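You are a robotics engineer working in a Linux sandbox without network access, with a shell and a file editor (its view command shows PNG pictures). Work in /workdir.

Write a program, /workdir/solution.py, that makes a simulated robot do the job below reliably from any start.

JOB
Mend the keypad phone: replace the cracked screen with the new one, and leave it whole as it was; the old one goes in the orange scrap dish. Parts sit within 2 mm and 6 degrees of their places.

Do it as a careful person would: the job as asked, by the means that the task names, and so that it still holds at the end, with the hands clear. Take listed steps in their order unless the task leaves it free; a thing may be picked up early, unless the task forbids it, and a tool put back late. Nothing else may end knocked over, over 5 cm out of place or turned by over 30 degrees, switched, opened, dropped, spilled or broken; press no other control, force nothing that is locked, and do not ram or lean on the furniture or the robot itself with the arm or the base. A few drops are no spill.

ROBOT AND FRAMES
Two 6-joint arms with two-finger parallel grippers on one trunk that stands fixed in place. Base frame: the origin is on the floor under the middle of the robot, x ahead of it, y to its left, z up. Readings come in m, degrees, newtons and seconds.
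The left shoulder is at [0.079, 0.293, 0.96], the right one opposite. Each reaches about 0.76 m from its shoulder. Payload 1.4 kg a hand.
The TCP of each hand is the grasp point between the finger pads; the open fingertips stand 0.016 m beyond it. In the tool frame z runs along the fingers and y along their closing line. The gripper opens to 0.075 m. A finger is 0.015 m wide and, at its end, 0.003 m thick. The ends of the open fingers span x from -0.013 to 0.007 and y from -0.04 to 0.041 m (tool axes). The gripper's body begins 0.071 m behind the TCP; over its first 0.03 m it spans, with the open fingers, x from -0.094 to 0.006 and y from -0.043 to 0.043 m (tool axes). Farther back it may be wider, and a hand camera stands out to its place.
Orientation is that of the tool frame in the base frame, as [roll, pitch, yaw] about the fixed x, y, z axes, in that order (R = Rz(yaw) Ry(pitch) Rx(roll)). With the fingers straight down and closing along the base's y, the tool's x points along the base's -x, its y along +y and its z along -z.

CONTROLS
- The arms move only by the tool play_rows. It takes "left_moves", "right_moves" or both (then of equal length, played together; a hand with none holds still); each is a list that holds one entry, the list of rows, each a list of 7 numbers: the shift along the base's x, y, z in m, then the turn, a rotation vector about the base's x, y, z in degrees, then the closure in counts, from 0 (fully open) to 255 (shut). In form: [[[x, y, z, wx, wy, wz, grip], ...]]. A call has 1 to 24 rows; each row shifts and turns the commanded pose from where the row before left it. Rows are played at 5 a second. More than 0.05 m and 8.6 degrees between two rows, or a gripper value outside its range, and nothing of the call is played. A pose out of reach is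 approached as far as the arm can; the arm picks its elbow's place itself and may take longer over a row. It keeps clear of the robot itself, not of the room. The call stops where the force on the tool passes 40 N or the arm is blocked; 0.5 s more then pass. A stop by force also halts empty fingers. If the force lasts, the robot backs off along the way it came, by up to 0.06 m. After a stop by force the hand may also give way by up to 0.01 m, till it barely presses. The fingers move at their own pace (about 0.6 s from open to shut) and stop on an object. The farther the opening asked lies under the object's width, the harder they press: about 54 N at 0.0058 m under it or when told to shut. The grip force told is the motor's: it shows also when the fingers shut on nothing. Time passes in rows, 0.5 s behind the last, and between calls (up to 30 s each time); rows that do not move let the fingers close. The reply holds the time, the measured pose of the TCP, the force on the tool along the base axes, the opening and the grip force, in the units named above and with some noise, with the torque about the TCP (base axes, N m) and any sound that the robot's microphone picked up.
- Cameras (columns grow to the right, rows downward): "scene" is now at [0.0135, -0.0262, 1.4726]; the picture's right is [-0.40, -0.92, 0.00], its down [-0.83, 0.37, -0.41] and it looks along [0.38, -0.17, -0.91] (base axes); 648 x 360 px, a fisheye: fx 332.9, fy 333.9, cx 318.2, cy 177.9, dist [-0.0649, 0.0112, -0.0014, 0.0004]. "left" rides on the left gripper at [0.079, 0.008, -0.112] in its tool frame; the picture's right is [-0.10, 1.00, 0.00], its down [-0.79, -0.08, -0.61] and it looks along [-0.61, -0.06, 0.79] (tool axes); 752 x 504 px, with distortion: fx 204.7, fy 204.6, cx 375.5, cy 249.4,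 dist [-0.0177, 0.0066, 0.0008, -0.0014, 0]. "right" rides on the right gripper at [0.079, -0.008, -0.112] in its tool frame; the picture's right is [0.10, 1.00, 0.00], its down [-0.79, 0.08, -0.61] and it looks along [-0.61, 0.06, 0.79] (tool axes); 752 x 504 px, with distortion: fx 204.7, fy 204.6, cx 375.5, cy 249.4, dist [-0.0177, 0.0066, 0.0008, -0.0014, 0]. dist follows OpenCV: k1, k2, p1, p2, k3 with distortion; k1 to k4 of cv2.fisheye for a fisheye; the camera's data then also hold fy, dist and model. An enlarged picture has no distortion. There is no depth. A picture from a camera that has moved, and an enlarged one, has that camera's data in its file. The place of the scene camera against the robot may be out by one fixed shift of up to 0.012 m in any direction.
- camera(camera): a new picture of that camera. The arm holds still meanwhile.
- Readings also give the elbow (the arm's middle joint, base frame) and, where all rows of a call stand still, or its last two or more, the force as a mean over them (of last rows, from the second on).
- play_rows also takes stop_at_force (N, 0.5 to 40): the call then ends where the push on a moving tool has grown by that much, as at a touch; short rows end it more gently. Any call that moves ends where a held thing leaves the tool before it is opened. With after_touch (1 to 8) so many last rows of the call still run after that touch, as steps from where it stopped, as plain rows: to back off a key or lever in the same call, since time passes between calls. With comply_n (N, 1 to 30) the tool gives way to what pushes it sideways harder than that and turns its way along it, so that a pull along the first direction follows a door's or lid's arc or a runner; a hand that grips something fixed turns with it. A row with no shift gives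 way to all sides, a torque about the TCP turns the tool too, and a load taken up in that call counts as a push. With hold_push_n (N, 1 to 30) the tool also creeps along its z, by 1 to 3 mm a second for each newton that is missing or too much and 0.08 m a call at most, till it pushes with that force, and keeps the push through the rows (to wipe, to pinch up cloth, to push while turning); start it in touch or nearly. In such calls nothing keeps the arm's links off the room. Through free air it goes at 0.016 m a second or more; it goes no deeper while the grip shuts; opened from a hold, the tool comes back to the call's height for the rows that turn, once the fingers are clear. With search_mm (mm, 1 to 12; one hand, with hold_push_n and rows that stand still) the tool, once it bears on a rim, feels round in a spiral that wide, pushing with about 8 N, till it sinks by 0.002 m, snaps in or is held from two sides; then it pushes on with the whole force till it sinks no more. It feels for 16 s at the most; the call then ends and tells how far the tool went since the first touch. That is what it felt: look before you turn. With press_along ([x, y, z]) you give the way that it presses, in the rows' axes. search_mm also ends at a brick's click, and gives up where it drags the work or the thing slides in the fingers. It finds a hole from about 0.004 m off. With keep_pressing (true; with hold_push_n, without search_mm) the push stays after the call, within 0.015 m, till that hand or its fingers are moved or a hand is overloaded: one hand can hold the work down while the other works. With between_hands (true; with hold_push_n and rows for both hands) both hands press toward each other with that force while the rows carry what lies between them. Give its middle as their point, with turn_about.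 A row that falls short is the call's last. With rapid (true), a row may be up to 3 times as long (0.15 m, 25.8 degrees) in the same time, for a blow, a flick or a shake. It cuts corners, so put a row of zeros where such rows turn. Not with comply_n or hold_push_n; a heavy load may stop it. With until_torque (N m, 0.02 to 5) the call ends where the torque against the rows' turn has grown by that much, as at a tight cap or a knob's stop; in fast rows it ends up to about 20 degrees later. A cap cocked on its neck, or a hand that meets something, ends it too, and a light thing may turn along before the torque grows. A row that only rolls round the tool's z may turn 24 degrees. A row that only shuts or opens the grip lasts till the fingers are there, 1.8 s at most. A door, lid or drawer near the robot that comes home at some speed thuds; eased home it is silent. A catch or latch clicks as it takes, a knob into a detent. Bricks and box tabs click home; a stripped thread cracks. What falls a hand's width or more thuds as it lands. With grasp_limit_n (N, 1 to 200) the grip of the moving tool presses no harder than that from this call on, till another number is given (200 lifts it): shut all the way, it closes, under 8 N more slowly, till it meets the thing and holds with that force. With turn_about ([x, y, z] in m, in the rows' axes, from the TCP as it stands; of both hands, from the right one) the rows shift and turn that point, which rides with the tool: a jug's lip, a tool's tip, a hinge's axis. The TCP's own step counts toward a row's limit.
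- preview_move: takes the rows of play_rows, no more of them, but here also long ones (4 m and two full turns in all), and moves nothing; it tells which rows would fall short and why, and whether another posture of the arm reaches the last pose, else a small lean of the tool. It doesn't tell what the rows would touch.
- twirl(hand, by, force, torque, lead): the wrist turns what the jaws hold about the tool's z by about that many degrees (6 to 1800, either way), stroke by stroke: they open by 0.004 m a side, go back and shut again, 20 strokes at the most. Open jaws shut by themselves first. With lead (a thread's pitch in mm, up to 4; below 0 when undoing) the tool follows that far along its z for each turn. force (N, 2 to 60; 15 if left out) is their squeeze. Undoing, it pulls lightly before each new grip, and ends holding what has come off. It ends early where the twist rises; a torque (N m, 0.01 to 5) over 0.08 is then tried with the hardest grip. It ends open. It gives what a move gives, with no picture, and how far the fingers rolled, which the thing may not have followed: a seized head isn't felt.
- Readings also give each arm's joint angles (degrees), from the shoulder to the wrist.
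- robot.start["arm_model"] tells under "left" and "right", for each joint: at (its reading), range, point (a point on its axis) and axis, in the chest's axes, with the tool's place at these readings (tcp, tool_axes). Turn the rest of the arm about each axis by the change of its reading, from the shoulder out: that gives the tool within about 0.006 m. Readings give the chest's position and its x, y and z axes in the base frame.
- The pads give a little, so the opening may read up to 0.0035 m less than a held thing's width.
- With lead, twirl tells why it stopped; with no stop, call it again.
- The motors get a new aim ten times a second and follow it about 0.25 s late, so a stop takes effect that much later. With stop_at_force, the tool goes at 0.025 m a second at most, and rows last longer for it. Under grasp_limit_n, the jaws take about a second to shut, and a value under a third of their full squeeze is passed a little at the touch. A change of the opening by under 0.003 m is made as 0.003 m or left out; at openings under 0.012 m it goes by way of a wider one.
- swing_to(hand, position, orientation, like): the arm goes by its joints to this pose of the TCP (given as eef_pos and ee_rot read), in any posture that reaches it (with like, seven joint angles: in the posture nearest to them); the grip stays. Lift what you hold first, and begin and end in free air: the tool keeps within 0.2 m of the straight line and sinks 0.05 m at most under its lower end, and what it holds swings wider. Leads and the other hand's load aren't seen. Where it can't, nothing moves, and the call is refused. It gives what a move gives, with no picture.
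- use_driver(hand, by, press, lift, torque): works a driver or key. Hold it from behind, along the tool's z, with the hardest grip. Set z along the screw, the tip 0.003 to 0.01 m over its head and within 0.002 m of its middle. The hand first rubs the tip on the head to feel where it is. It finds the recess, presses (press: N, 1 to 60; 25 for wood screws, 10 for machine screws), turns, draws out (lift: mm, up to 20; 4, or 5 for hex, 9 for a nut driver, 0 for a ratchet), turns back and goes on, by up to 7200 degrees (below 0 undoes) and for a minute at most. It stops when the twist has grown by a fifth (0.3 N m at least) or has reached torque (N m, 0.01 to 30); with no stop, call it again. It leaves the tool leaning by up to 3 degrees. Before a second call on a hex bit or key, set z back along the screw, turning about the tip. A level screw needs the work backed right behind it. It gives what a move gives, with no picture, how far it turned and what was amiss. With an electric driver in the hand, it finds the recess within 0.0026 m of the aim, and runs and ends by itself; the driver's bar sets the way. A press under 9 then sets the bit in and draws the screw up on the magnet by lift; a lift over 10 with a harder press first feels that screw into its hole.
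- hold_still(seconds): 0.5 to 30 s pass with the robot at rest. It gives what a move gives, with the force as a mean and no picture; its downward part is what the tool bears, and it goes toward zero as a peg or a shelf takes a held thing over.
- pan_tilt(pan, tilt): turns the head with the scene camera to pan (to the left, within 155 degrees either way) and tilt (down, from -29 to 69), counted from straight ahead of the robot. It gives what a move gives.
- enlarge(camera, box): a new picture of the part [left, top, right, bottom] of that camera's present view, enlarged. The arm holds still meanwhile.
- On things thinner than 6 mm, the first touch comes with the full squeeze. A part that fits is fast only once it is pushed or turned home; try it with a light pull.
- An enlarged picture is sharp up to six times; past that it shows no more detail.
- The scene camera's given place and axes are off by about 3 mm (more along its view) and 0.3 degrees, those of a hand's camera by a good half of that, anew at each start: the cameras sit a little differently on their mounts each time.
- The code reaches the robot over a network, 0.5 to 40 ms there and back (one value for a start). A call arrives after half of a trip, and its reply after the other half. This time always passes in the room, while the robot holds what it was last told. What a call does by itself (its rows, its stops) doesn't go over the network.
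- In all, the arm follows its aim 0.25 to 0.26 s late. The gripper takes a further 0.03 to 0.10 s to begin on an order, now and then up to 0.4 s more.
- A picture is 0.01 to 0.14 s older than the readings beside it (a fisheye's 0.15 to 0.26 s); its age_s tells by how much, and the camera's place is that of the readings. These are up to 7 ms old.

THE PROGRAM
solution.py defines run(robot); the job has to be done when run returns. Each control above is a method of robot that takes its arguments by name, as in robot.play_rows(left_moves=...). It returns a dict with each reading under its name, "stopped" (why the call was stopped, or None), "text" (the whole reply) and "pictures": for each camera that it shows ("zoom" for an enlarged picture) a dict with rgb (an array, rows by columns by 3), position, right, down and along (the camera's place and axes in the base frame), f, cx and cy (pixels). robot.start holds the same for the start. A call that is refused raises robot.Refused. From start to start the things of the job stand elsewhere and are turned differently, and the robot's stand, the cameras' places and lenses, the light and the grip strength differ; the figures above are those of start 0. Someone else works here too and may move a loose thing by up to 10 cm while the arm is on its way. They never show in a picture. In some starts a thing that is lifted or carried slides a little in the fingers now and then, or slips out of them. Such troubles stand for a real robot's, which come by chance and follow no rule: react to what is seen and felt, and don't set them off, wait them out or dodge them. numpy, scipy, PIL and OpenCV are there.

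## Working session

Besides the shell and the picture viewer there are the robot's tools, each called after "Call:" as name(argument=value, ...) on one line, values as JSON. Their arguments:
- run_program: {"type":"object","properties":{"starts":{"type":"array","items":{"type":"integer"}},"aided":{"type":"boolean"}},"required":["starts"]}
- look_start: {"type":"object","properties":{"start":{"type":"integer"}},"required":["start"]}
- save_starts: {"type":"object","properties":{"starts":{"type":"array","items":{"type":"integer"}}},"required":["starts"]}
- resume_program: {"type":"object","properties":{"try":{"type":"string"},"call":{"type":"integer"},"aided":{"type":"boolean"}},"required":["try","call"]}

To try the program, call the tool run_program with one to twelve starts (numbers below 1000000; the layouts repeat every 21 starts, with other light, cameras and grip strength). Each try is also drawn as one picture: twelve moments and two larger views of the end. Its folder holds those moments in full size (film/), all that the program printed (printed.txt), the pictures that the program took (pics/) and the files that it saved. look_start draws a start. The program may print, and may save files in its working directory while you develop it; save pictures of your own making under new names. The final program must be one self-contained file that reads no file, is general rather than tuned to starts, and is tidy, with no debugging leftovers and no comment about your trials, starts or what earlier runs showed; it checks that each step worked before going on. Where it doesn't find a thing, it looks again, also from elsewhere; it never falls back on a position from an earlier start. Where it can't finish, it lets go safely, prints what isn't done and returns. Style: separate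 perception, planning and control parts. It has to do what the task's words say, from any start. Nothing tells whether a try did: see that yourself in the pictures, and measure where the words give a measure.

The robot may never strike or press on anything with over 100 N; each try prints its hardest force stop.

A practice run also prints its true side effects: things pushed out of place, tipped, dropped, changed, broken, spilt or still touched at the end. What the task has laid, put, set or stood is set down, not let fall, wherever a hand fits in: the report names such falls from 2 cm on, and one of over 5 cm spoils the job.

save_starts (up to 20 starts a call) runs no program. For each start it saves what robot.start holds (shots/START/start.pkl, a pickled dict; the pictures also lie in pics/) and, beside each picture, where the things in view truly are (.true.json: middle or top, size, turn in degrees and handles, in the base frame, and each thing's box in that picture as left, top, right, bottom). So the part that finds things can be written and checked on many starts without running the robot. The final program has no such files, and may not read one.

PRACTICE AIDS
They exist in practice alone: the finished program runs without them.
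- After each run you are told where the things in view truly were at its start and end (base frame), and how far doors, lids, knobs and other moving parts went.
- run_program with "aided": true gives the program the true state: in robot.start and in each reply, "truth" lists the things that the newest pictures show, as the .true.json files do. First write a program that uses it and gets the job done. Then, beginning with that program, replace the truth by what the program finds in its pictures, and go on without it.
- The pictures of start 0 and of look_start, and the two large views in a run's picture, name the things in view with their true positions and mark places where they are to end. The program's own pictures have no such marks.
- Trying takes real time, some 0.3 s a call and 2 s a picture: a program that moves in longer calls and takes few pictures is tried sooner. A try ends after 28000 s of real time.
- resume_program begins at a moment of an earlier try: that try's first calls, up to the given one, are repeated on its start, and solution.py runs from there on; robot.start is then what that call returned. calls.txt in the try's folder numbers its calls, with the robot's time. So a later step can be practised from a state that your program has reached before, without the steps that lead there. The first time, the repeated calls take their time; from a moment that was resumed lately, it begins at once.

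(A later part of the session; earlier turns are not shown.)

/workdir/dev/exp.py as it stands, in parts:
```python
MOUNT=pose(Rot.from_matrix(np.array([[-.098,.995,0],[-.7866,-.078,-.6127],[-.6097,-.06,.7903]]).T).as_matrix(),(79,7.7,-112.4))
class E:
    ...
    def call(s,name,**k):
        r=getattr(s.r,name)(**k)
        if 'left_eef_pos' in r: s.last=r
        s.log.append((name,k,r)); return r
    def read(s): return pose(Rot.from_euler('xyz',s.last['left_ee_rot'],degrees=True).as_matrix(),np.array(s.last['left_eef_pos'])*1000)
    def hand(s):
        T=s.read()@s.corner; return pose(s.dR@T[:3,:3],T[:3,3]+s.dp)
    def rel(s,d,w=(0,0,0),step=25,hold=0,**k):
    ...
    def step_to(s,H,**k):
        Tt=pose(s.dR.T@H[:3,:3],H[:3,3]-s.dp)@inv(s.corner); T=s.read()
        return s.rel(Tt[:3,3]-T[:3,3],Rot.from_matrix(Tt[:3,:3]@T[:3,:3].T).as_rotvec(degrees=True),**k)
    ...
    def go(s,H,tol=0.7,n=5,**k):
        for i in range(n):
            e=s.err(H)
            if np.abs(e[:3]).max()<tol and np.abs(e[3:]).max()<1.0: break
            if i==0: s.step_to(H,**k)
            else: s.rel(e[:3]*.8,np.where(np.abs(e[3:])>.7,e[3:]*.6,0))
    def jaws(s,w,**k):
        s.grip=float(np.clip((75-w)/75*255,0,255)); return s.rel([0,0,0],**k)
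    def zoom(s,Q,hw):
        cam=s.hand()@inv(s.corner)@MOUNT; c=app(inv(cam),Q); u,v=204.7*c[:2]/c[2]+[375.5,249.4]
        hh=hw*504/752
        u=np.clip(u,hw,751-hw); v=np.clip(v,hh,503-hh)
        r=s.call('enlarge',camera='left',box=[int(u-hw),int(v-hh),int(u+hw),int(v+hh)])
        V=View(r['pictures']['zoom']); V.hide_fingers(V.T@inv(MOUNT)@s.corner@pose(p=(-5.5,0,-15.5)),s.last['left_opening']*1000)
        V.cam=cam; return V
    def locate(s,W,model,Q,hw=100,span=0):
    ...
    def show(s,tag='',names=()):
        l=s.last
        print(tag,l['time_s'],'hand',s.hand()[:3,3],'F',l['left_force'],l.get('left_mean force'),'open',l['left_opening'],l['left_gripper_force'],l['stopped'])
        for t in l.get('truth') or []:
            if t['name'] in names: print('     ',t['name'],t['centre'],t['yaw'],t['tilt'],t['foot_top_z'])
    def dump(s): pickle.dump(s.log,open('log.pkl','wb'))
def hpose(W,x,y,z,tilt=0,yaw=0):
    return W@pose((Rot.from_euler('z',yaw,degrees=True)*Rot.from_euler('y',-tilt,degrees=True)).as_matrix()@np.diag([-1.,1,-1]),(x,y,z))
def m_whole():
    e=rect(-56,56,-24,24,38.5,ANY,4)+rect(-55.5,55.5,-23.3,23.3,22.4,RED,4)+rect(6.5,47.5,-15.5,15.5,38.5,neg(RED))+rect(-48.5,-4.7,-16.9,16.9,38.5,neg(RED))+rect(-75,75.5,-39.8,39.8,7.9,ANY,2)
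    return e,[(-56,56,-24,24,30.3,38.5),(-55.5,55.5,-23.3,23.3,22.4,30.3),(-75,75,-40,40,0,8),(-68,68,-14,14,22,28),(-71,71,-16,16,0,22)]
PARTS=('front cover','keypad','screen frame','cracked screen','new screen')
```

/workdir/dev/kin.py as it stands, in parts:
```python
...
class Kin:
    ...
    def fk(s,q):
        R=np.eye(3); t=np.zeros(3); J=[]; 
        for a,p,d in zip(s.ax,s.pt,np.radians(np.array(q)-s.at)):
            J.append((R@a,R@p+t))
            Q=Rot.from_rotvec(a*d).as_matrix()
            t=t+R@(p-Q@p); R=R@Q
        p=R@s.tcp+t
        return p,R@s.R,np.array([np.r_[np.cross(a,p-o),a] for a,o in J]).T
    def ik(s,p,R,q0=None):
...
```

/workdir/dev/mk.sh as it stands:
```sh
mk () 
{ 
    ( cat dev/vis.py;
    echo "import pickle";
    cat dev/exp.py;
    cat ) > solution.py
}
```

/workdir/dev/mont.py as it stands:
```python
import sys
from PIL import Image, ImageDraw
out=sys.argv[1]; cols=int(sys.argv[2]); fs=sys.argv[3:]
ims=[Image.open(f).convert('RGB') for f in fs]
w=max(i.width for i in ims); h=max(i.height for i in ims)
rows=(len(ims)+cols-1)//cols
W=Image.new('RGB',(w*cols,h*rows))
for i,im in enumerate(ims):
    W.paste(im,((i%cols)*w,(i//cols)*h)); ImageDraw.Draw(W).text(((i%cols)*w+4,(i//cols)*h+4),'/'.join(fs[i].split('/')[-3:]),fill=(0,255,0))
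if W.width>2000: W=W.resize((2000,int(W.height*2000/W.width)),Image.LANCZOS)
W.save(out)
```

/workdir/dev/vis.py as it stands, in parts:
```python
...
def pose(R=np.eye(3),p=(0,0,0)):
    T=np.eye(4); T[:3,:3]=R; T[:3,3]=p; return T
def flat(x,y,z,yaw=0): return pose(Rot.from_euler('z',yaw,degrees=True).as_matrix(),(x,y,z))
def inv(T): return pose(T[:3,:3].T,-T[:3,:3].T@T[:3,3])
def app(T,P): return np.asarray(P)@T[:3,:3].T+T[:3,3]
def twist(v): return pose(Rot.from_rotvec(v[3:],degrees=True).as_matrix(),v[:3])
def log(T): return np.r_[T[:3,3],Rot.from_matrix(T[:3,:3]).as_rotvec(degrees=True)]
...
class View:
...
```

View /tmp/a.png

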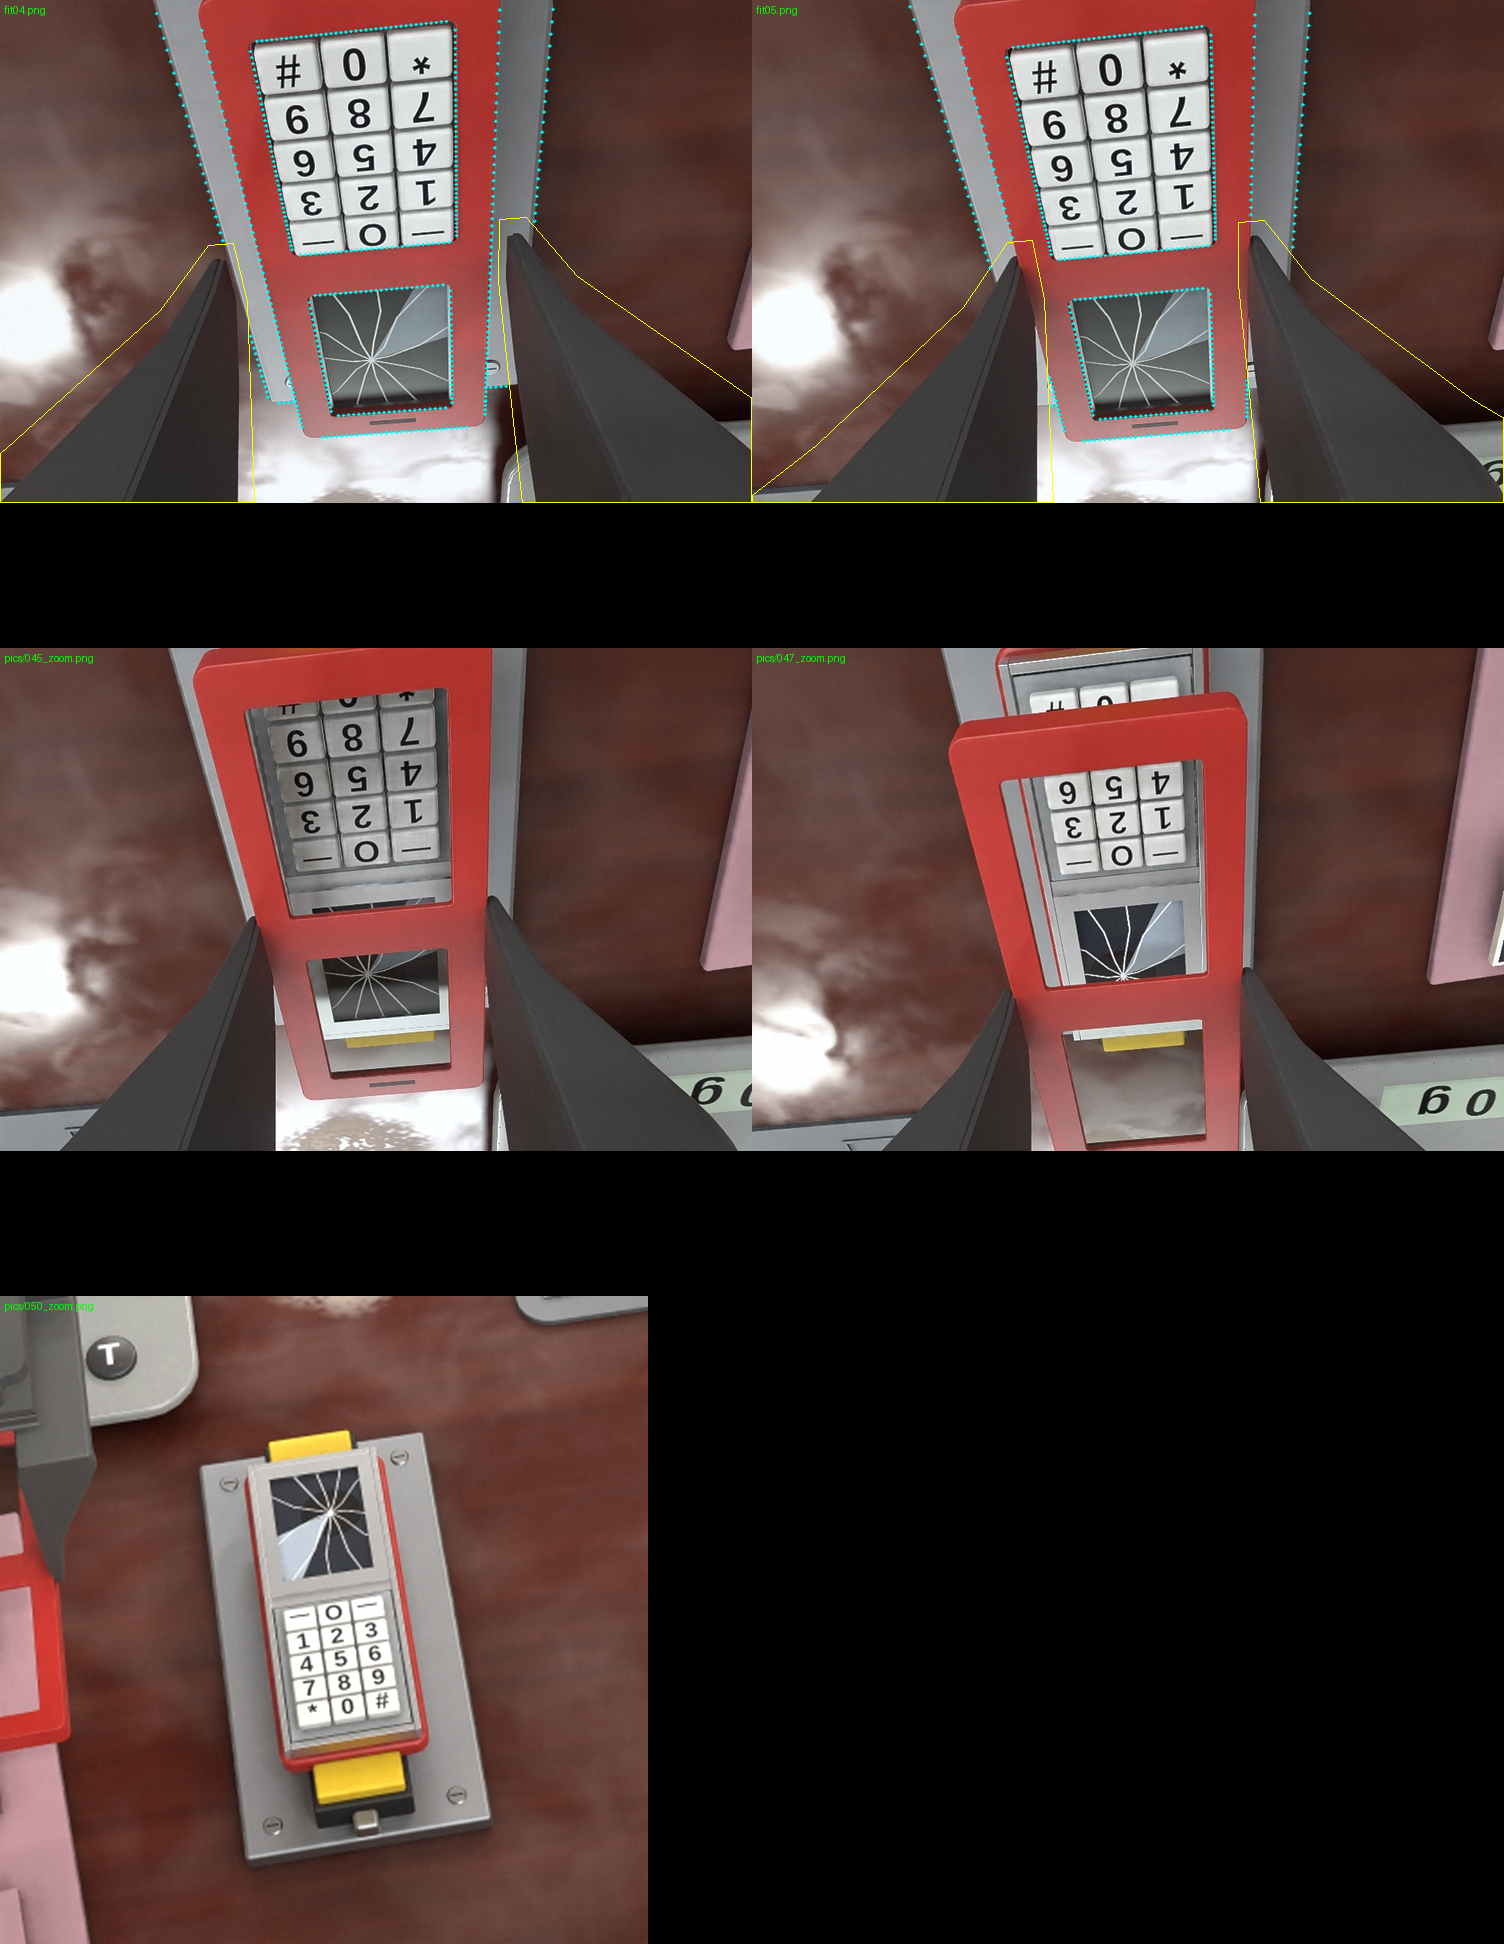

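```bash
cd /workdir; tail -5 runs/006_start2/calls.txt; cat >> dev/exp.py <<'EOF'
def orbit(x,Q,views):
    for yaw,tilt,dist,hw in views:
        H=hpose(flat(*Q),0,0,0,tilt,yaw); cam=H@inv(x.corner)@MOUNT
        H[:3,3]+=Q-(cam[:3,3]+dist*cam[:3,2])
        H[2,3]=max(H[2,3],Q[2]+25)
        x.step_to(H,hold=1); V=x.zoom(Q,hw); x.log.append(('view',dict(cam=V.cam,opening=x.last['left_opening']),{}))
def scene_zoom(x,Q,hw=35):
    r=x.call('camera',camera='scene')
    p=r['pictures']['scene']; c=app(inv(View(p).T),Q); th=np.arctan(np.hypot(*c[:2])/c[2]); u,v=c[:2]/np.hypot(*c[:2])*th*(1-.065*th*th)*333+[318,178]
    return x.call('enlarge',camera='scene',box=[int(u-hw),int(v-hw),int(u+hw),int(v+hw)])
def brief(x,names=PARTS):
    r=x.call('camera',camera='scene'); x.show('truth',names)
EOF
source dev/mk.sh; mk <<'EOF'
def run(robot):
    x=E(robot); W=flat(415,0,750); x.grip=255
    x.dp=np.array([0.2,12.8,-3.6]); x.dR=twist([0,0,0,1.2,3.7,4.0])[:3,:3]
    x.go(hpose(W,-3,-90,80,6),n=1)
    x.go(hpose(W,-3,-90,20,6),n=2)
    for i in range(3):
        r=x.rel([0,0,-12],step=2,stop_at_force=4); x.show('down'); print(r['text'][-600:])
        if r['stopped']: break
    brief(x,('front cover',))
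    x.jaws(60); x.rel([0,0,60]); x.jaws(75)
    orbit(x,np.array([415,0,783.]),[(0,0,195,90),(0,15,200,80),(-45,10,200,80),(-90,0,210,85),(-90,30,230,75),(-130,10,210,80),(30,5,200,80)])
    x.step_to(hpose(W,0,0,70,5))
    x.zoom(np.array([390,0,783.]),63)
    brief(x)
    x.dump()
EOF
```

```text
41 28.6 s play_rows
42 28.7 s enlarge
43 30.2 s play_rows
44 30.2 s camera
45 30.3 s enlarge
```

Call:
resume_program(try="006_start2", call=45, aided=true)

```text
start 2: the program ran to its end; ended at 57 s after 25 calls; force stops 0; side effects: none; picture: runs/007_start2/film.png
truly, at the start (base frame, m): new screen middle [0.446, 0.132, 0.766], turned -86.0 degrees; keypad middle [0.388, 0.0, 0.786], turned -90.0 degrees; front cover middle [0.415, 0.0, 0.784], turned -90.0 degrees; cracked screen middle [0.442, 0.0, 0.783], turned -90.0 degrees; orange scrap dish top [0.334, -0.184, 0.754], turned -124.0 degrees; screen rest middle [0.386, 0.162, 0.757], turned -86.0 degrees; scrap dish middle [0.334, -0.184, 0.76], turned -124.0 degrees; kitchen scale tare button middle [0.534, 0.065, 0.769], slid to -0.0 (shut 0.0, open 0.002); kitchen scale middle [0.62, 0.12, 0.759], turned -90.0 degrees
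truly, at the end (base frame, m): new screen middle [0.446, 0.132, 0.766], turned -86.0 degrees; keypad middle [0.388, 0.0, 0.786], turned -90.0 degrees; screen frame middle [0.415, 0.0, 0.783], turned -90.0 degrees; front cover middle [0.402, -0.073, 0.754], turned -90.0 degrees; cracked screen middle [0.442, 0.0, 0.783], turned -90.0 degrees; orange scrap dish top [0.334, -0.184, 0.754], turned -124.0 degrees; kitchen scale tare button middle [0.534, 0.065, 0.769], slid to -0.0 (shut 0.0, open 0.002); screen rest middle [0.386, 0.162, 0.757], turned -86.0 degrees; scrap dish middle [0.334, -0.184, 0.76], turned -124.0 degrees; kitchen scale middle [0.62, 0.12, 0.759], turned -90.0 degrees; glue cap middle [0.704, -0.175, 0.763], turned -122.0 degrees; glue tube middle [0.753, -0.198, 0.763], turned -123.0 degrees; precision screwdriver middle [0.641, -0.317, 0.758], turned -57.0 degrees; scrap parts tub middle [0.81, 0.025, 0.77], turned -90.0 degrees; silicone work mat middle [0.678, -0.302, 0.751], turned -90.0 degrees; good parts tub middle [0.81, 0.15, 0.77], turned -90.0 degrees
truly, parts that move: kitchen scale tare button slides from 0 (shut) to 2 (open) mm: -0 at the start, -0 to -0 on the way, -0 at the end; tweezer leg turns from 0 (shut) to 3 (open) degrees: -0 at the start, -0 to -0 on the way, -0 at the end
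   !! left hand out of reach, approached as far as the arm can row 9 (row 9: the arm can't take that pose from this posture; short by 0.021 m and 0.0 degrees)
   !! left hand out of reach, approached as far as the arm can row 3 (row 3: the arm can't take that pose from this posture; short by 0.01 m and 0.0 degrees)
   !! left hand out of reach, approached as far as the arm can row 1 (row 1: the arm can't take that pose from this posture; short by 0.007 m and 0.0 degrees)
STOP stopped in row 4 (left hand): the force on the tool changed by as much as was asked; the commanded pose now lies on the row's line, as far along as the tool got
down 35.9 hand [413.76 -91.84 776.77] F [0.0, 1.3, -0.4] None open 0.0471 20.8 stopped in row 4 (left hand): the force on the tool changed by as much as was asked; the commanded pose now lies on the row's line, as far along as the tool got
right_ee_rot: [-179.9, 0.0, -179.9]
right_force: [-0.7, 0.2, -0.4]
right_torque: [-0.01, -0.02, -0.01]
right_opening: 0.075
right_gripper_force: 0.0
right_joint angles: [5.1, -6.3, 0.0, 99.1, 87.1, 90.1, 5.0]
right_elbow: [0.051, -0.3009, 1.222]
left joints allow a turn about the tool's z of: [0.0, -70.0]
chest position: [0.0002, -0.0, 0.9601]
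chest axes: [[1.0, 0.0, 0.0], [0.0, 1.0, 0.0], [0.0, 0.0, 1.0]]
head pan, tilt: [-10.3, 59.6]
stopped in row 4 (left hand): the force on the tool changed by as much as was asked; the commanded pose now lies on the row's line, as far along as the tool got
truth 35.9 hand [413.76 -91.84 776.77] F [0.0, 1.3, -0.4] None open 0.0471 20.8 stopped in row 4 (left hand): the force on the tool changed by as much as was asked; the commanded pose now lies on the row's line, as far along as the tool got
      front cover [0.404, -0.074, 0.757] -90.0 2 [0.751, 0.763]
   !! left hand out of reach, approached as far as the arm can row 1 (row 1: the arm can't take that pose from this posture; short by 0.011 m and 0.0 degrees)
truth 56.6 hand [415.69  -2.19 824.89] F [-8.3, 6.5, -0.1] None open 0.075 0.1 None
      new screen [0.446, 0.132, 0.766] -86.0 0 [0.764, 0.768]
      keypad [0.388, 0.0, 0.786] -90.0 0 [0.783, 0.79]
      screen frame [0.415, 0.0, 0.783] -90.0 0 [0.78, 0.787]
      front cover [0.402, -0.073, 0.754] -90.0 0 [0.75, 0.758]
      cracked screen [0.442, 0.0, 0.783] -90.0 0 [0.781, 0.785]
```

```bash
cd /workdir/runs/007_start2; python3 -c "
import pickle
L=pickle.load(open('log.pkl','rb'))
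for n,k,r in L[:8]:
    if n=='play_rows':
        print(len(list(k.values())[0][0]),list(k.values())[0][0][0]); print([l for l in r['text'].split('\n') if not l.startswith(('right_','chest','head'))])
"; Z=($(ls pics/*zoom.png)); python3 /workdir/dev/mont.py /tmp/a.png 2 ${Z[@]: -8}
```

```text
9 [7.281731385618666e-05, -0.022461367970212507, -0.00019908860043979835, -0.002265928213615974, -0.05971402786637598, -0.016715030226927566, 255.0]
['time_s: 32.6', 'left_eef_pos: [0.4141, -0.0815, 0.8495]', 'left_ee_rot: [-178.4, 9.6, 176.3]', 'left_force: [-2.3, 2.1, -1.1]', 'left_torque: [-0.06, -0.04, -0.03]', 'left_opening: 0.0471', 'left_gripper_force: 21.3', 'left_joint angles: [45.6, 73.1, 0.0, 17.6, 81.1, 95.2, 41.4]', 'left_elbow: [0.251, 0.1048, 1.0369]', "left hand out of reach, approached as far as the arm can: row 9 (row 9: the arm can't take that pose from this posture; short by 0.021 m and 0.0 degrees)", "left joints allow a turn about the tool's z of: [0.0, -70.0]"]
3 [-0.0004815480584314476, -0.0073507705773041936, -0.019763932467986065, 0.16592361761665686, -0.05691914650897346, -0.022135495907314087, 255.0]
['time_s: 33.9', 'left_eef_pos: [0.4075, -0.0963, 0.7974]', 'left_ee_rot: [-179.6, 9.1, 175.9]', 'left_force: [-0.4, 0.6, 1.0]', 'left_torque: [-0.04, 0.11, -0.04]', 'left_opening: 0.0471', 'left_gripper_force: 21.2', 'left_joint angles: [47.4, 80.8, 0.0, 14.0, 78.3, 96.0, 42.9]', 'left_elbow: [0.2501, 0.0928, 1.0018]', "left hand out of reach, approached as far as the arm can: row 3 (row 3: the arm can't take that pose from this posture; short by 0.01 m and 0.0 degrees)", "left joints allow a turn about the tool's z of: [0.0, 0.0]"]
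1 [0.004259223169415827, -0.005970046450073074, -0.005769766322199757, 0.0, 0.0, 0.0, 255.0]
['time_s: 34.6', 'left_eef_pos: [0.407, -0.0959, 0.7874]', 'left_ee_rot: [-179.9, 8.7, 175.8]', 'left_force: [0.0, -0.4, -2.3]', 'left_torque: [0.01, 0.09, -0.03]', 'left_opening: 0.0471', 'left_gripper_force: 20.8', 'left_joint angles: [47.4, 82.0, 0.0, 13.8, 77.8, 95.9, 42.9]', 'left_elbow: [0.251, 0.093, 0.997]', "left hand out of reach, approached as far as the arm can: row 1 (row 1: the arm can't take that pose from this posture; short by 0.007 m and 0.0 degrees)", "left joints allow a turn about the tool's z of: [0.0, 0.0]"]
6 [0.0, 0.0, -0.002, 0.0, 0.0, 0.0, 255.0]
['time_s: 35.9', 'left_eef_pos: [0.4141, -0.105, 0.797]', 'left_ee_rot: [-177.6, 10.9, 176.2]', 'left_force: [0.0, 1.3, -0.4]', 'left_torque: [-0.09, -0.08, -0.04]', 'left_opening: 0.0471', 'left_gripper_force: 20.8', 'left_joint angles: [47.4, 78.2, 0.0, 19.3, 72.9, 95.7, 42.9]', 'left_elbow: [0.248, 0.095, 1.0141]', "left joints allow a turn about the tool's z of: [0.0, -70.0]", "stopped in row 4 (left hand): the force on the tool changed by as much as was asked; the commanded pose now lies on the row's line, as far along as the tool got"]
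1 [0.0, 0.0, 0.0, 0.0, 0.0, 0.0, 51.0]
['time_s: 36.9', 'left_eef_pos: [0.4107, -0.0992, 0.7909]', 'left_ee_rot: [-179.0, 9.7, 176.0]', 'left_force: [-2.2, 3.0, 1.8]', 'left_mean force: [-4.52, 4.85, 1.06]', 'left_torque: [-0.11, -0.04, 0.01]', 'left_opening: 0.06', 'left_gripper_force: 0.1', 'left_joint angles: [47.3, 79.8, 0.0, 17.4, 75.0, 95.9, 42.8]', 'left_elbow: [0.2501, 0.0941, 1.0069]', "left joints allow a turn about the tool's z of: [0.0, -70.0]"]
3 [0.0, 0.0, 0.02, 0.0, 0.0, 0.0, 51.0]
['time_s: 37.6', 'left_eef_pos: [0.4083, -0.0966, 0.7939]', 'left_ee_rot: [-179.5, 9.1, 175.9]', 'left_force: [0.8, -1.1, -1.6]', 'left_torque: [0.0, -0.01, -0.04]', 'left_opening: 0.06', 'left_gripper_force: 0.2', 'left_joint angles: [47.3, 80.3, 0.0, 15.7, 77.0, 95.9, 42.8]', 'left_elbow: [0.25, 0.094, 1.0049]', "left hand out of reach, approached as far as the arm can: row 1 (row 1: the arm can't take that pose from this posture; short by 0.011 m and 0.0 degrees)", "left joints allow a turn about the tool's z of: [0.0, -70.0]"]
1 [0.0, 0.0, 0.0, 0.0, 0.0, 0.0, 0.0]
['time_s: 38.5', 'left_eef_pos: [0.406, -0.0939, 0.7895]', 'left_ee_rot: [179.8, 8.4, 175.8]', 'left_force: [1.2, -0.9, -2.3]', 'left_mean force: [0.65, -0.62, -0.84]', 'left_torque: [0.03, 0.04, 0.0]', 'left_opening: 0.075', 'left_gripper_force: 0.1', 'left_joint angles: [47.3, 81.0, 0.0, 15.2, 77.8, 95.9, 42.8]', 'left_elbow: [0.2501, 0.094, 1.001]', "left joints allow a turn about the tool's z of: [0.0, -70.0]"]
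```

View /tmp/a.png

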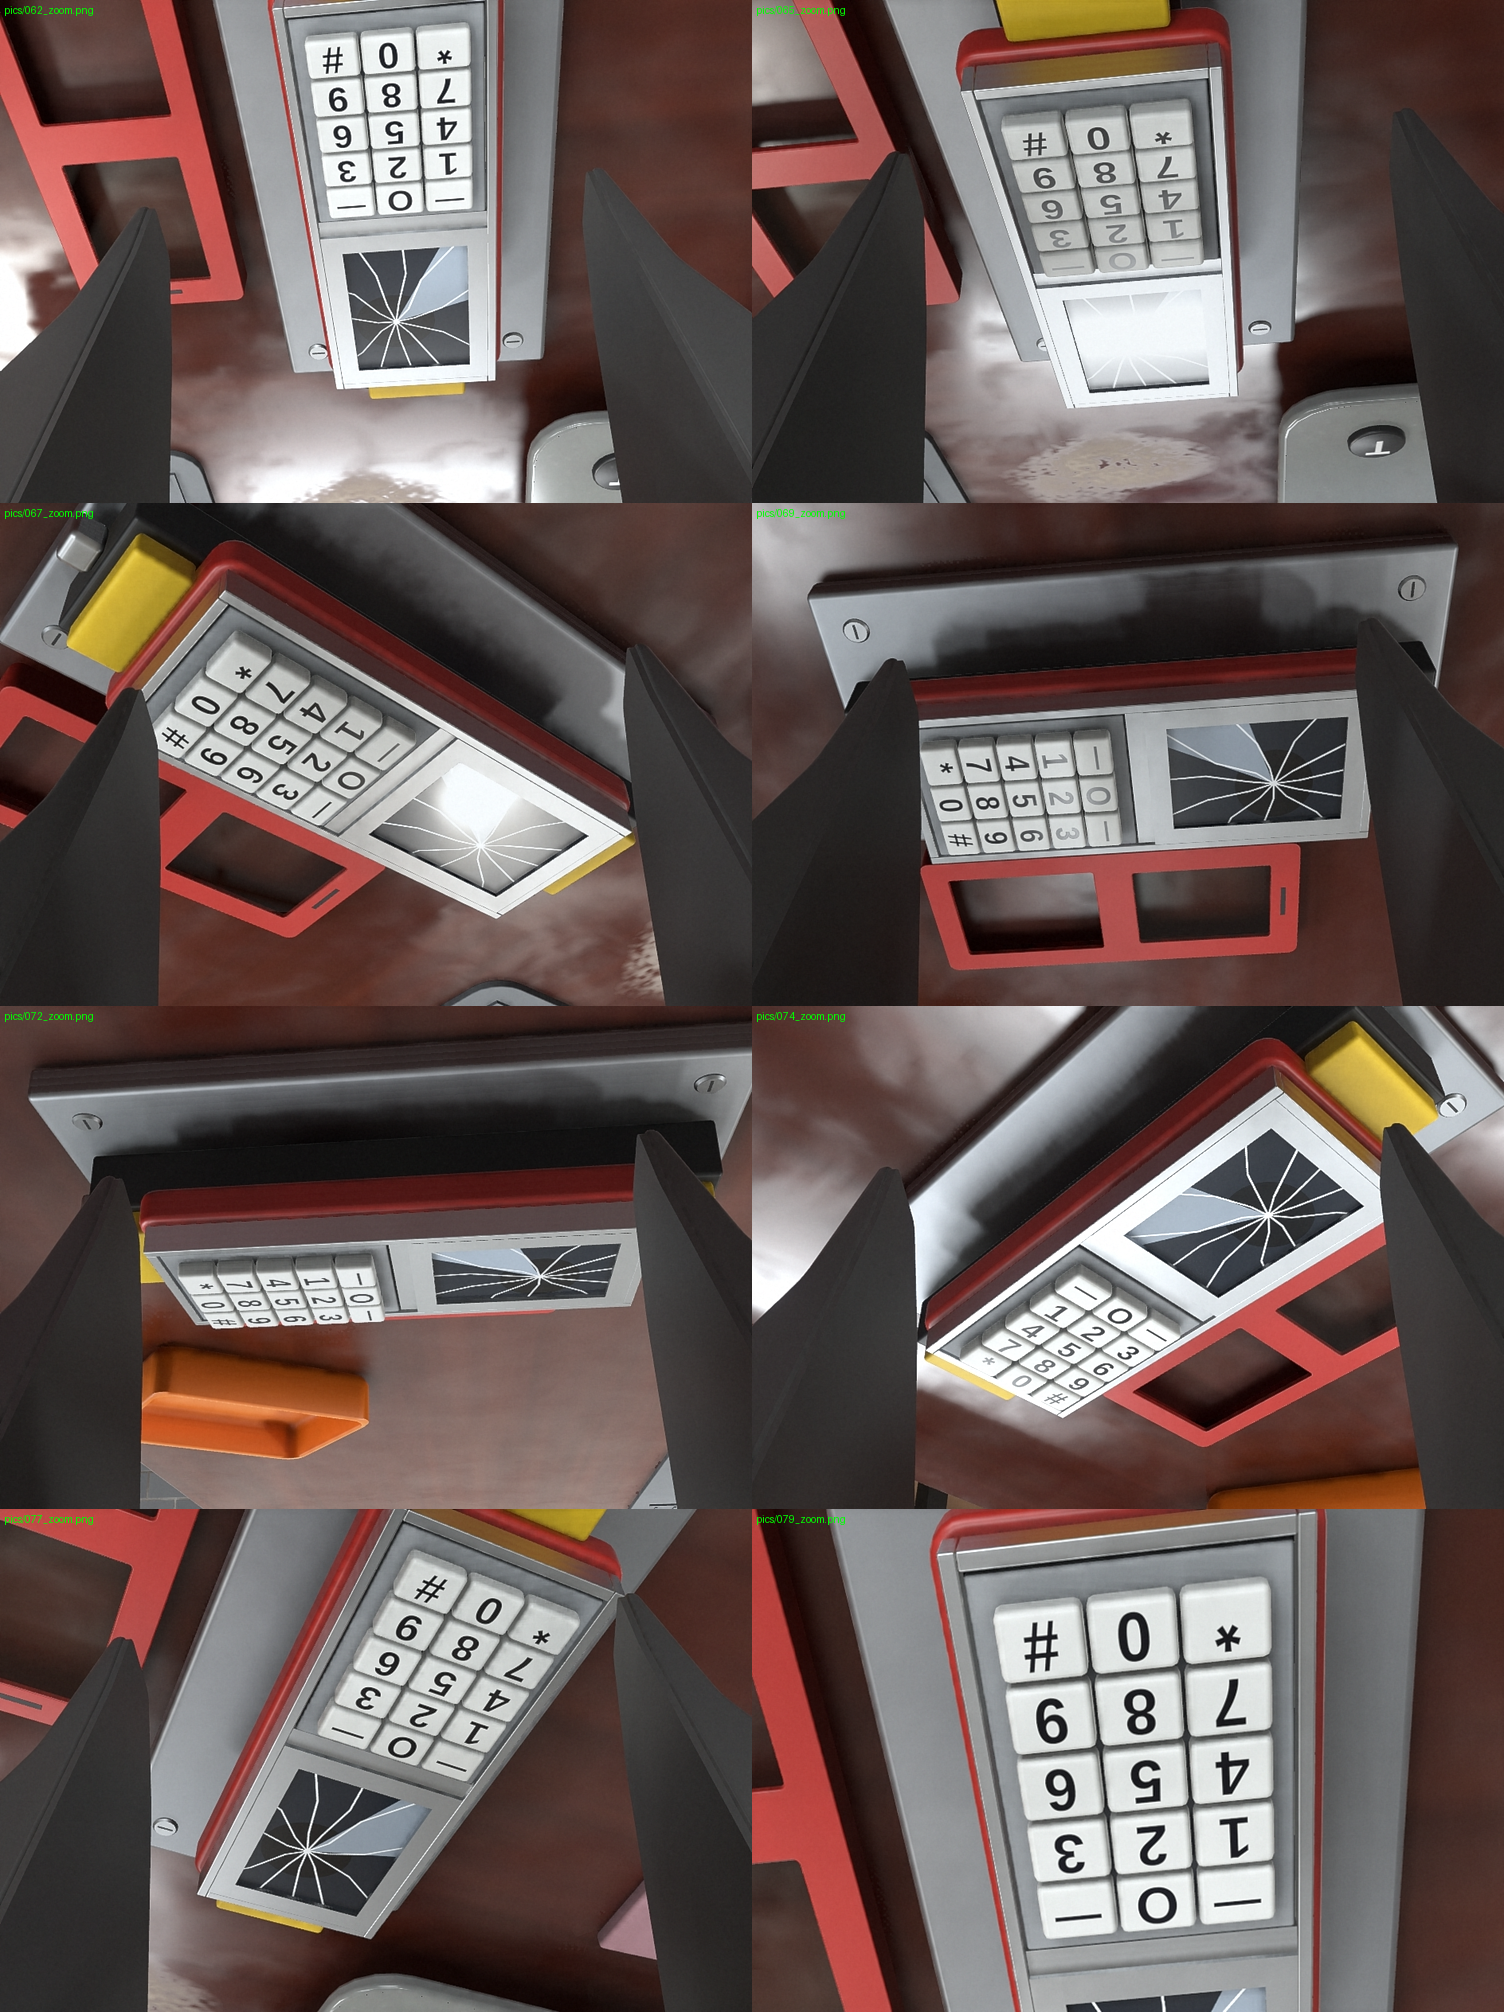

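```bash
cd /workdir; source dev/mk.sh; mk <<'EOF'
import time
def run(robot):
    x=E(robot); W=flat(415,0,750)
    x.dp=np.array([0.2,12.8,-3.6]); x.dR=twist([0,0,0,1.2,3.7,4.0])[:3,:3]
    robot.play_rows(right_moves=[[[0,-0.03,0,0,0,0,0]]*6])
    r=robot.preview_move(left_moves=[[[0,0,0.001,0,0,0,0]]]); print(r)
    def trace(tag,n=8):
        out=[(x.last['time_s'],x.read()[:3,3],x.last['left_force'])]
        for i in range(n):
            x.call('hold_still',seconds=0.5); out.append((x.last['time_s'],x.read()[:3,3],x.last['left_force']))
        print(tag); 
        for t,p,f in out: print('   ',t,p-out[-1][1],f)
    x.step_to(hpose(W,0,0,70,6)); trace('big')
    for i in range(4): x.locate(W,m_whole(),(0,0,35),110,40 if i==0 else 0); time.sleep(.1)
    x.rel([0,0,-15],step=5); 
    for i in range(4): x.locate(W,m_whole(),(0,0,35),110)
    trace('15 down',4)
    for d in ([0,0,3],[0,0,-3],[3,0,0],[-3,0,0],[0,3,0],[0,-3,0]):
        p=x.read()[:3,3]; x.rel(d); trace(str(d),4); print('  moved',x.read()[:3,3]-p)
    for d in ([0,0,3],[0,0,-3],[3,0,0],[-3,0,0],[0,3,0],[0,-3,0]):
        p=x.read()[:3,3]; x.rel(d,step=.3); trace(str(d)+' slow',2); print('  moved',x.read()[:3,3]-p)
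    x.dump()
EOF
```

```text
(no output)
```

Call:
run_program(starts=[2])

```text
start 2: the program ran to its end; ended at 76 s after 72 calls; force stops 0; side effects: none; picture: runs/008_start2/film.png
truly, at the start (base frame, m): new screen middle [0.446, 0.132, 0.766], turned -86.0 degrees; keypad middle [0.388, 0.0, 0.786], turned -90.0 degrees; front cover middle [0.415, 0.0, 0.784], turned -90.0 degrees; cracked screen middle [0.442, 0.0, 0.783], turned -90.0 degrees; orange scrap dish top [0.334, -0.184, 0.754], turned -124.0 degrees; screen rest middle [0.386, 0.162, 0.757], turned -86.0 degrees; scrap dish middle [0.334, -0.184, 0.76], turned -124.0 degrees; kitchen scale tare button middle [0.534, 0.065, 0.769], slid to -0.0 (shut 0.0, open 0.002); kitchen scale middle [0.62, 0.12, 0.759], turned -90.0 degrees
truly, at the end (base frame, m): new screen middle [0.446, 0.132, 0.766], turned -86.0 degrees; keypad middle [0.388, 0.0, 0.786], turned -90.0 degrees; screen frame middle [0.415, 0.0, 0.783], turned -90.0 degrees; front cover middle [0.415, 0.0, 0.784], turned -90.0 degrees; cracked screen middle [0.442, 0.0, 0.783], turned -90.0 degrees; orange scrap dish top [0.334, -0.184, 0.754], turned -124.0 degrees; kitchen scale tare button middle [0.534, 0.065, 0.769], slid to -0.0 (shut 0.0, open 0.002); screen rest middle [0.386, 0.162, 0.757], turned -86.0 degrees; scrap dish middle [0.334, -0.184, 0.76], turned -124.0 degrees; kitchen scale middle [0.62, 0.12, 0.759], turned -90.0 degrees; glue cap middle [0.704, -0.175, 0.763], turned -122.0 degrees; glue tube middle [0.753, -0.198, 0.763], turned -123.0 degrees; precision screwdriver middle [0.641, -0.317, 0.758], turned -57.0 degrees; scrap parts tub middle [0.81, 0.025, 0.77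], turned -90.0 degrees; silicone work mat middle [0.678, -0.302, 0.751], turned -90.0 degrees; good parts tub middle [0.81, 0.15, 0.77], turned -90.0 degrees
truly, parts that move: kitchen scale tare button slides from 0 (shut) to 2 (open) mm: -0 at the start, -0 to -0 on the way, -0 at the end; tweezer leg turns from 0 (shut) to 3 (open) degrees: -0 at the start, -0 to -0 on the way, -0 at the end
2 [0.1 0.  0.1] [0.5, -0.2, 0.7]
    17.3 [0.1 0.  0.1] [-0.7, 1.2, 0.7]
    18.3 [0. 0. 0.] [-0.6, -0.3, 0.8]
    19.3 [0. 0. 0.] [-0.7, -0.2, -0.8]
[0, 0, 3]
    20.0 [0.1 0.  0.2] [0.6, -1.1, 0.9]
    21.1 [0.1 0.  0.1] [0.9, -0.4, 0.6]
    22.1 [0.1 0.  0. ] [-0.3, 0.3, 1.3]
    23.1 [0. 0. 0.] [1.2, -0.4, -0.7]
    24.1 [0. 0. 0.] [0.6, 0.0, 0.8]
  moved [-0.8 -0.1 -0.4]
[0, 0, -3]
    24.8 [ 0.2 -0.1  0.2] [0.8, -0.6, 0.5]
    25.9 [0.1 0.  0.2] [0.2, 0.2, 1.0]
    26.9 [0.1 0.  0.1] [0.4, -0.1, 0.2]
    27.9 [0.  0.  0.1] [-0.1, 0.0, 0.1]
    28.9 [0. 0. 0.] [0.7, -0.3, 0.1]
  moved [ 0.5 -0.1 -0.8]
[3, 0, 0]
    29.6 [ 0.2  0.5 -0.2] [-3.6, 4.3, -1.3]
    30.7 [-0.1  0.1  0. ] [-3.3, 2.3, 0.0]
    31.7 [-0.1  0.1  0. ] [-1.8, 2.6, -0.3]
    32.7 [0.  0.1 0. ] [-2.1, 1.3, 0.0]
    33.7 [0. 0. 0.] [-3.3, 1.9, -0.2]
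  moved [ 1.   0.2 -1.2]
[-3, 0, 0]
    34.5 [ 0.  -0.1  0.2] [2.1, -1.1, -0.7]
    35.5 [0. 0. 0.] [1.4, -2.0, 1.1]
    36.5 [0. 0. 0.] [1.2, -0.8, 0.7]
    37.5 [0. 0. 0.] [1.2, -1.2, 0.2]
    38.5 [0. 0. 0.] [1.0, -0.9, 0.1]
  moved [-3.   1.3 -3.7]
[0, 3, 0]
    39.3 [0.2 0.1 0.2] [3.6, -2.5, -0.6]
    40.3 [0. 0. 0.] [2.7, -2.7, -0.1]
    41.3 [0. 0. 0.] [2.1, -1.2, 0.0]
    42.3 [0. 0. 0.] [1.3, -2.4, 0.2]
    43.4 [0. 0. 0.] [2.4, -1.7, 0.2]
  moved [-1.   2.3 -2. ]
[0, -3, 0]
    44.1 [-0.1  0.  -0.3] [-1.9, 1.9, 0.1]
    45.1 [ 0.   0.1 -0.1] [-1.6, 0.5, -1.2]
    46.1 [ 0.   0.1 -0.1] [-1.4, 0.8, -0.9]
    47.1 [ 0.   0.  -0.1] [-1.0, 1.5, 0.9]
    48.2 [0. 0. 0.] [-1.6, 1.1, -0.4]
  moved [ 0.9 -2.2  2.2]
[0, 0, 3] slow
    50.7 [0.1 0.  0. ] [0.9, -1.3, 0.9]
    51.7 [0.1 0.  0. ] [0.8, 0.2, -0.3]
    52.7 [0. 0. 0.] [0.6, -0.6, 0.2]
  moved [ 1.5 -1.1  1.9]
[0, 0, -3] slow
    55.3 [0. 0. 0.] [0.0, 0.2, 0.1]
    56.3 [0. 0. 0.] [0.4, -0.3, 0.0]
    57.3 [0. 0. 0.] [-0.1, 0.4, 0.9]
  moved [ 0.  -0.1 -0.5]
[3, 0, 0] slow
    59.8 [ 0.   0.1 -0.1] [-3.2, 2.8, 0.6]
    60.9 [0. 0. 0.] [-2.3, 2.1, -0.2]
    61.9 [0. 0. 0.] [-2.7, 2.1, 0.5]
  moved [ 3.5 -1.2  1.9]
[-3, 0, 0] slow
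    64.4 [0. 0. 0.] [2.0, -1.2, -0.7]
    65.4 [0. 0. 0.] [0.9, -0.9, -0.8]
    66.5 [0. 0. 0.] [0.5, -0.8, -0.5]
  moved [-4.1  2.3 -4.4]
[0, 3, 0] slow
    69.0 [0. 0. 0.] [1.6, -2.5, -0.8]
    70.0 [0. 0. 0.] [1.5, -1.2, 0.1]
    71.0 [0. 0. 0.] [1.4, -1.8, -0.2]
  moved [-1.4  2.2 -1.6]
[0, -3, 0] slow
    73.5 [-0.1  0.  -0.1] [-2.0, 1.0, -0.7]
    74.6 [ 0.   0.  -0.1] [-1.8, 2.0, -0.6]
    75.6 [0. 0. 0.] [-1.3, 1.3, -0.9]
  moved [ 1.8 -2.2  2.4]
```

```bash
cd /workdir; cat runs/008_start2/printed.txt | cut -c1-400
```

```text
{'stopped': None, 'text': 'every row is in reach', 'every row is in reach': '', 'pictures': {}}
big
    4.5 [ 0.   0.5 -0.3] [-8.0, 6.8, -0.4]
    5.5 [0.  0.2 0. ] [-2.3, 1.6, 0.4]
    6.6 [0.  0.2 0. ] [-3.4, 1.4, 0.6]
    7.6 [0.  0.1 0. ] [-2.3, 2.2, 0.2]
    8.6 [0.  0.1 0. ] [-1.9, 1.7, -0.4]
    9.6 [0.  0.1 0. ] [-2.4, 2.9, -0.2]
    10.6 [0.  0.1 0. ] [-1.9, 2.3, -0.4]
    11.7 [0. 0. 0.] [-3.1, 1.6, 0.0]
    12.7 [0. 0. 0.] [-2.0, 2.0, -0.3]
  locate q 0.98 n 335 hand [ 0.7  -1.11 73.69] dp [-0.15 13.   -3.09] dR [1.01 3.61 3.94]
  locate q 0.99 n 335 hand [ 0.7  -1.12 73.69] dp [-0.16 12.99 -3.09] dR [1.01 3.61 3.93]
  locate q 0.99 n 335 hand [ 0.68 -1.13 73.7 ] dp [-0.18 12.98 -3.09] dR [1.01 3.59 3.93]
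  locate q 0.99 n 335 hand [ 0.68 -1.14 73.69] dp [-0.17 12.98 -3.1 ] dR [1.01 3.6  3.93]
  locate q 0.92 n 334 hand [ 0.81 -1.44 60.33] dp [-0.27 12.5  -3.25] dR [1.13 3.68 3.98]
  locate q 0.92 n 334 hand [ 0.81 -1.43 60.33] dp [-0.28 12.51 -3.25] dR [1.12 3.68 3.98]
  locate q 0.92 n 334 hand [ 0.8  -1.43 60.33] dp [-0.28 12.51 -3.26] dR [1.12 3.69 3.98]
  locate q 0.93 n 334 hand [ 0.8  -1.43 60.33] dp [-0.28 12.51 -3.26] dR [1.12 3.68 3.98]
15 down
    14.8 [0.1 0.  0.1] [0.7, -0.1, 0.6]
    16.2 [0.1 0.  0.1] [0.5, -0.2, 0.7]
    17.3 [0.1 0.  0.1] [-0.7, 1.2, 0.7]
    18.3 [0. 0. 0.] [-0.6, -0.3, 0.8]
    19.3 [0. 0. 0.] [-0.7, -0.2, -0.8]
[0, 0, 3]
    20.0 [0.1 0.  0.2] [0.6, -1.1, 0.9]
    21.1 [0.1 0.  0.1] [0.9, -0.4, 0.6]
    22.1 [0.1 0.  0. ] [-0.3, 0.3, 1.3]
    23.1 [0. 0. 0.] [1.2, -0.4, -0.7]
    24.1 [0. 0. 0.] [0.6, 0.0, 0.8]
  moved [-0.8 -0.1 -0.4]
[0, 0, -3]
    24.8 [ 0.2 -0.1  0.2] [0.8, -0.6, 0.5]
    25.9 [0.1 0.  0.2] [0.2, 0.2, 1.0]
    26.9 [0.1 0.  0.1] [0.4, -0.1, 0.2]
    27.9 [0.  0.  0.1] [-0.1, 0.0, 0.1]
    28.9 [0. 0. 0.] [0.7, -0.3, 0.1]
  moved [ 0.5 -0.1 -0.8]
[3, 0, 0]
    29.6 [ 0.2  0.5 -0.2] [-3.6, 4.3, -1.3]
    30.7 [-0.1  0.1  0. ] [-3.3, 2.3, 0.0]
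    31.7 [-0.1  0.1  0. ] [-1.8, 2.6, -0.3]
    32.7 [0.  0.1 0. ] [-2.1, 1.3, 0.0]
    33.7 [0. 0. 0.] [-3.3, 1.9, -0.2]
  moved [ 1.   0.2 -1.2]
[-3, 0, 0]
    34.5 [ 0.  -0.1  0.2] [2.1, -1.1, -0.7]
    35.5 [0. 0. 0.] [1.4, -2.0, 1.1]
    36.5 [0. 0. 0.] [1.2, -0.8, 0.7]
    37.5 [0. 0. 0.] [1.2, -1.2, 0.2]
    38.5 [0. 0. 0.] [1.0, -0.9, 0.1]
  moved [-3.   1.3 -3.7]
[0, 3, 0]
    39.3 [0.2 0.1 0.2] [3.6, -2.5, -0.6]
    40.3 [0. 0. 0.] [2.7, -2.7, -0.1]
    41.3 [0. 0. 0.] [2.1, -1.2, 0.0]
    42.3 [0. 0. 0.] [1.3, -2.4, 0.2]
    43.4 [0. 0. 0.] [2.4, -1.7, 0.2]
  moved [-1.   2.3 -2. ]
[0, -3, 0]
    44.1 [-0.1  0.  -0.3] [-1.9, 1.9, 0.1]
    45.1 [ 0.   0.1 -0.1] [-1.6, 0.5, -1.2]
    46.1 [ 0.   0.1 -0.1] [-1.4, 0.8, -0.9]
    47.1 [ 0.   0.  -0.1] [-1.0, 1.5, 0.9]
    48.2 [0. 0. 0.] [-1.6, 1.1, -0.4]
  moved [ 0.9 -2.2  2.2]
[0, 0, 3] slow
    50.7 [0.1 0.  0. ] [0.9, -1.3, 0.9]
    51.7 [0.1 0.  0. ] [0.8, 0.2, -0.3]
    52.7 [0. 0. 0.] [0.6, -0.6, 0.2]
  moved [ 1.5 -1.1  1.9]
[0, 0, -3] slow
    55.3 [0. 0. 0.] [0.0, 0.2, 0.1]
    56.3 [0. 0. 0.] [0.4, -0.3, 0.0]
    57.3 [0. 0. 0.] [-0.1, 0.4, 0.9]
  moved [ 0.  -0.1 -0.5]
[3, 0, 0] slow
    59.8 [ 0.   0.1 -0.1] [-3.2, 2.8, 0.6]
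    60.9 [0. 0. 0.] [-2.3, 2.1, -0.2]
    61.9 [0. 0. 0.] [-2.7, 2.1, 0.5]
  moved [ 3.5 -1.2  1.9]
[-3, 0, 0] slow
    64.4 [0. 0. 0.] [2.0, -1.2, -0.7]
    65.4 [0. 0. 0.] [0.9, -0.9, -0.8]
    66.5 [0. 0. 0.] [0.5, -0.8, -0.5]
  moved [-4.1  2.3 -4.4]
[0, 3, 0] slow
    69.0 [0. 0. 0.] [1.6, -2.5, -0.8]
    70.0 [0. 0. 0.] [1.5, -1.2, 0.1]
    71.0 [0. 0. 0.] [1.4, -1.8, -0.2]
  moved [-1.4  2.2 -1.6]
[0, -3, 0] slow
    73.5 [-0.1  0.  -0.1] [-2.0, 1.0, -0.7]
    74.6 [ 0.   0.  -0.1] [-1.8, 2.0, -0.6]
    75.6 [0. 0. 0.] [-1.3, 1.3, -0.9]
  moved [ 1.8 -2.2  2.4]
```

```bash
cd /workdir; cat > dev/mk.sh <<'EOF'
mk(){ (cat dev/vis.py; echo "import pickle"; cat dev/kin.py; cat dev/exp.py; cat) > solution.py; }
EOF
source dev/mk.sh; mk <<'EOF'
def run(robot):
    x=E(robot); W=flat(415,0,750); K=Kin(robot.start,'left')
    x.dp=np.array([0.2,12.8,-3.6]); x.dR=twist([0,0,0,1.2,3.7,4.0])[:3,:3]
    robot.play_rows(right_moves=[[[0,-0.03,0,0,0,0,0]]*6])
    C=x.read()
    def track():
        nonlocal C
        for row in x.log[-1][1]['left_moves'][0]:
            C=pose(Rot.from_rotvec(row[3:6],degrees=True).as_matrix()@C[:3,:3],C[:3,3]+np.array(row[:3])*1000)
    x.step_to(hpose(W,0,0,70,12)); track()
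    def qof(T): return K.ik(T[:3,3]/1000,T[:3,:3],np.array(x.last['left_joint angles'])[K.idx])[0]
    def play(qs):
        rows=[]; A=C
        for q in qs:
            p,R,_=K.fk(q); rows.append([*map(float,p-A[:3,3]/1000),*map(float,Rot.from_matrix(R@A[:3,:3].T).as_rotvec(degrees=True)),0]); A=pose(R,p*1000)
        x.call('play_rows',left_moves=[rows]); track()
    rng=np.random.default_rng(0); q0=qof(C); out=[]
    x.locate(W,m_whole(),(0,0,35),110,40)
    for i in range(120):
        qc=qof(C); qr=qof(x.read())
        tgt=q0+rng.uniform(-1,1,6)*np.array([.7,1,1.4,1.2,1,1])
        n=[1,4,10][i%3]
        play([qc+(tgt-qc)*(k+1)/n for k in range(n)])
        H=None
        if i<60: x.locate(W,m_whole(),(0,0,35),110); H=x.hand()
        out.append(dict(n=n,qc0=qc,q0=qr,qc=qof(C),q=qof(x.read()),H=H,read=x.read(),F=x.last['left_force'],M=x.last['left_torque']))
    pickle.dump(out,open('id.pkl','wb'))
EOF
```

```text
(no output)
```

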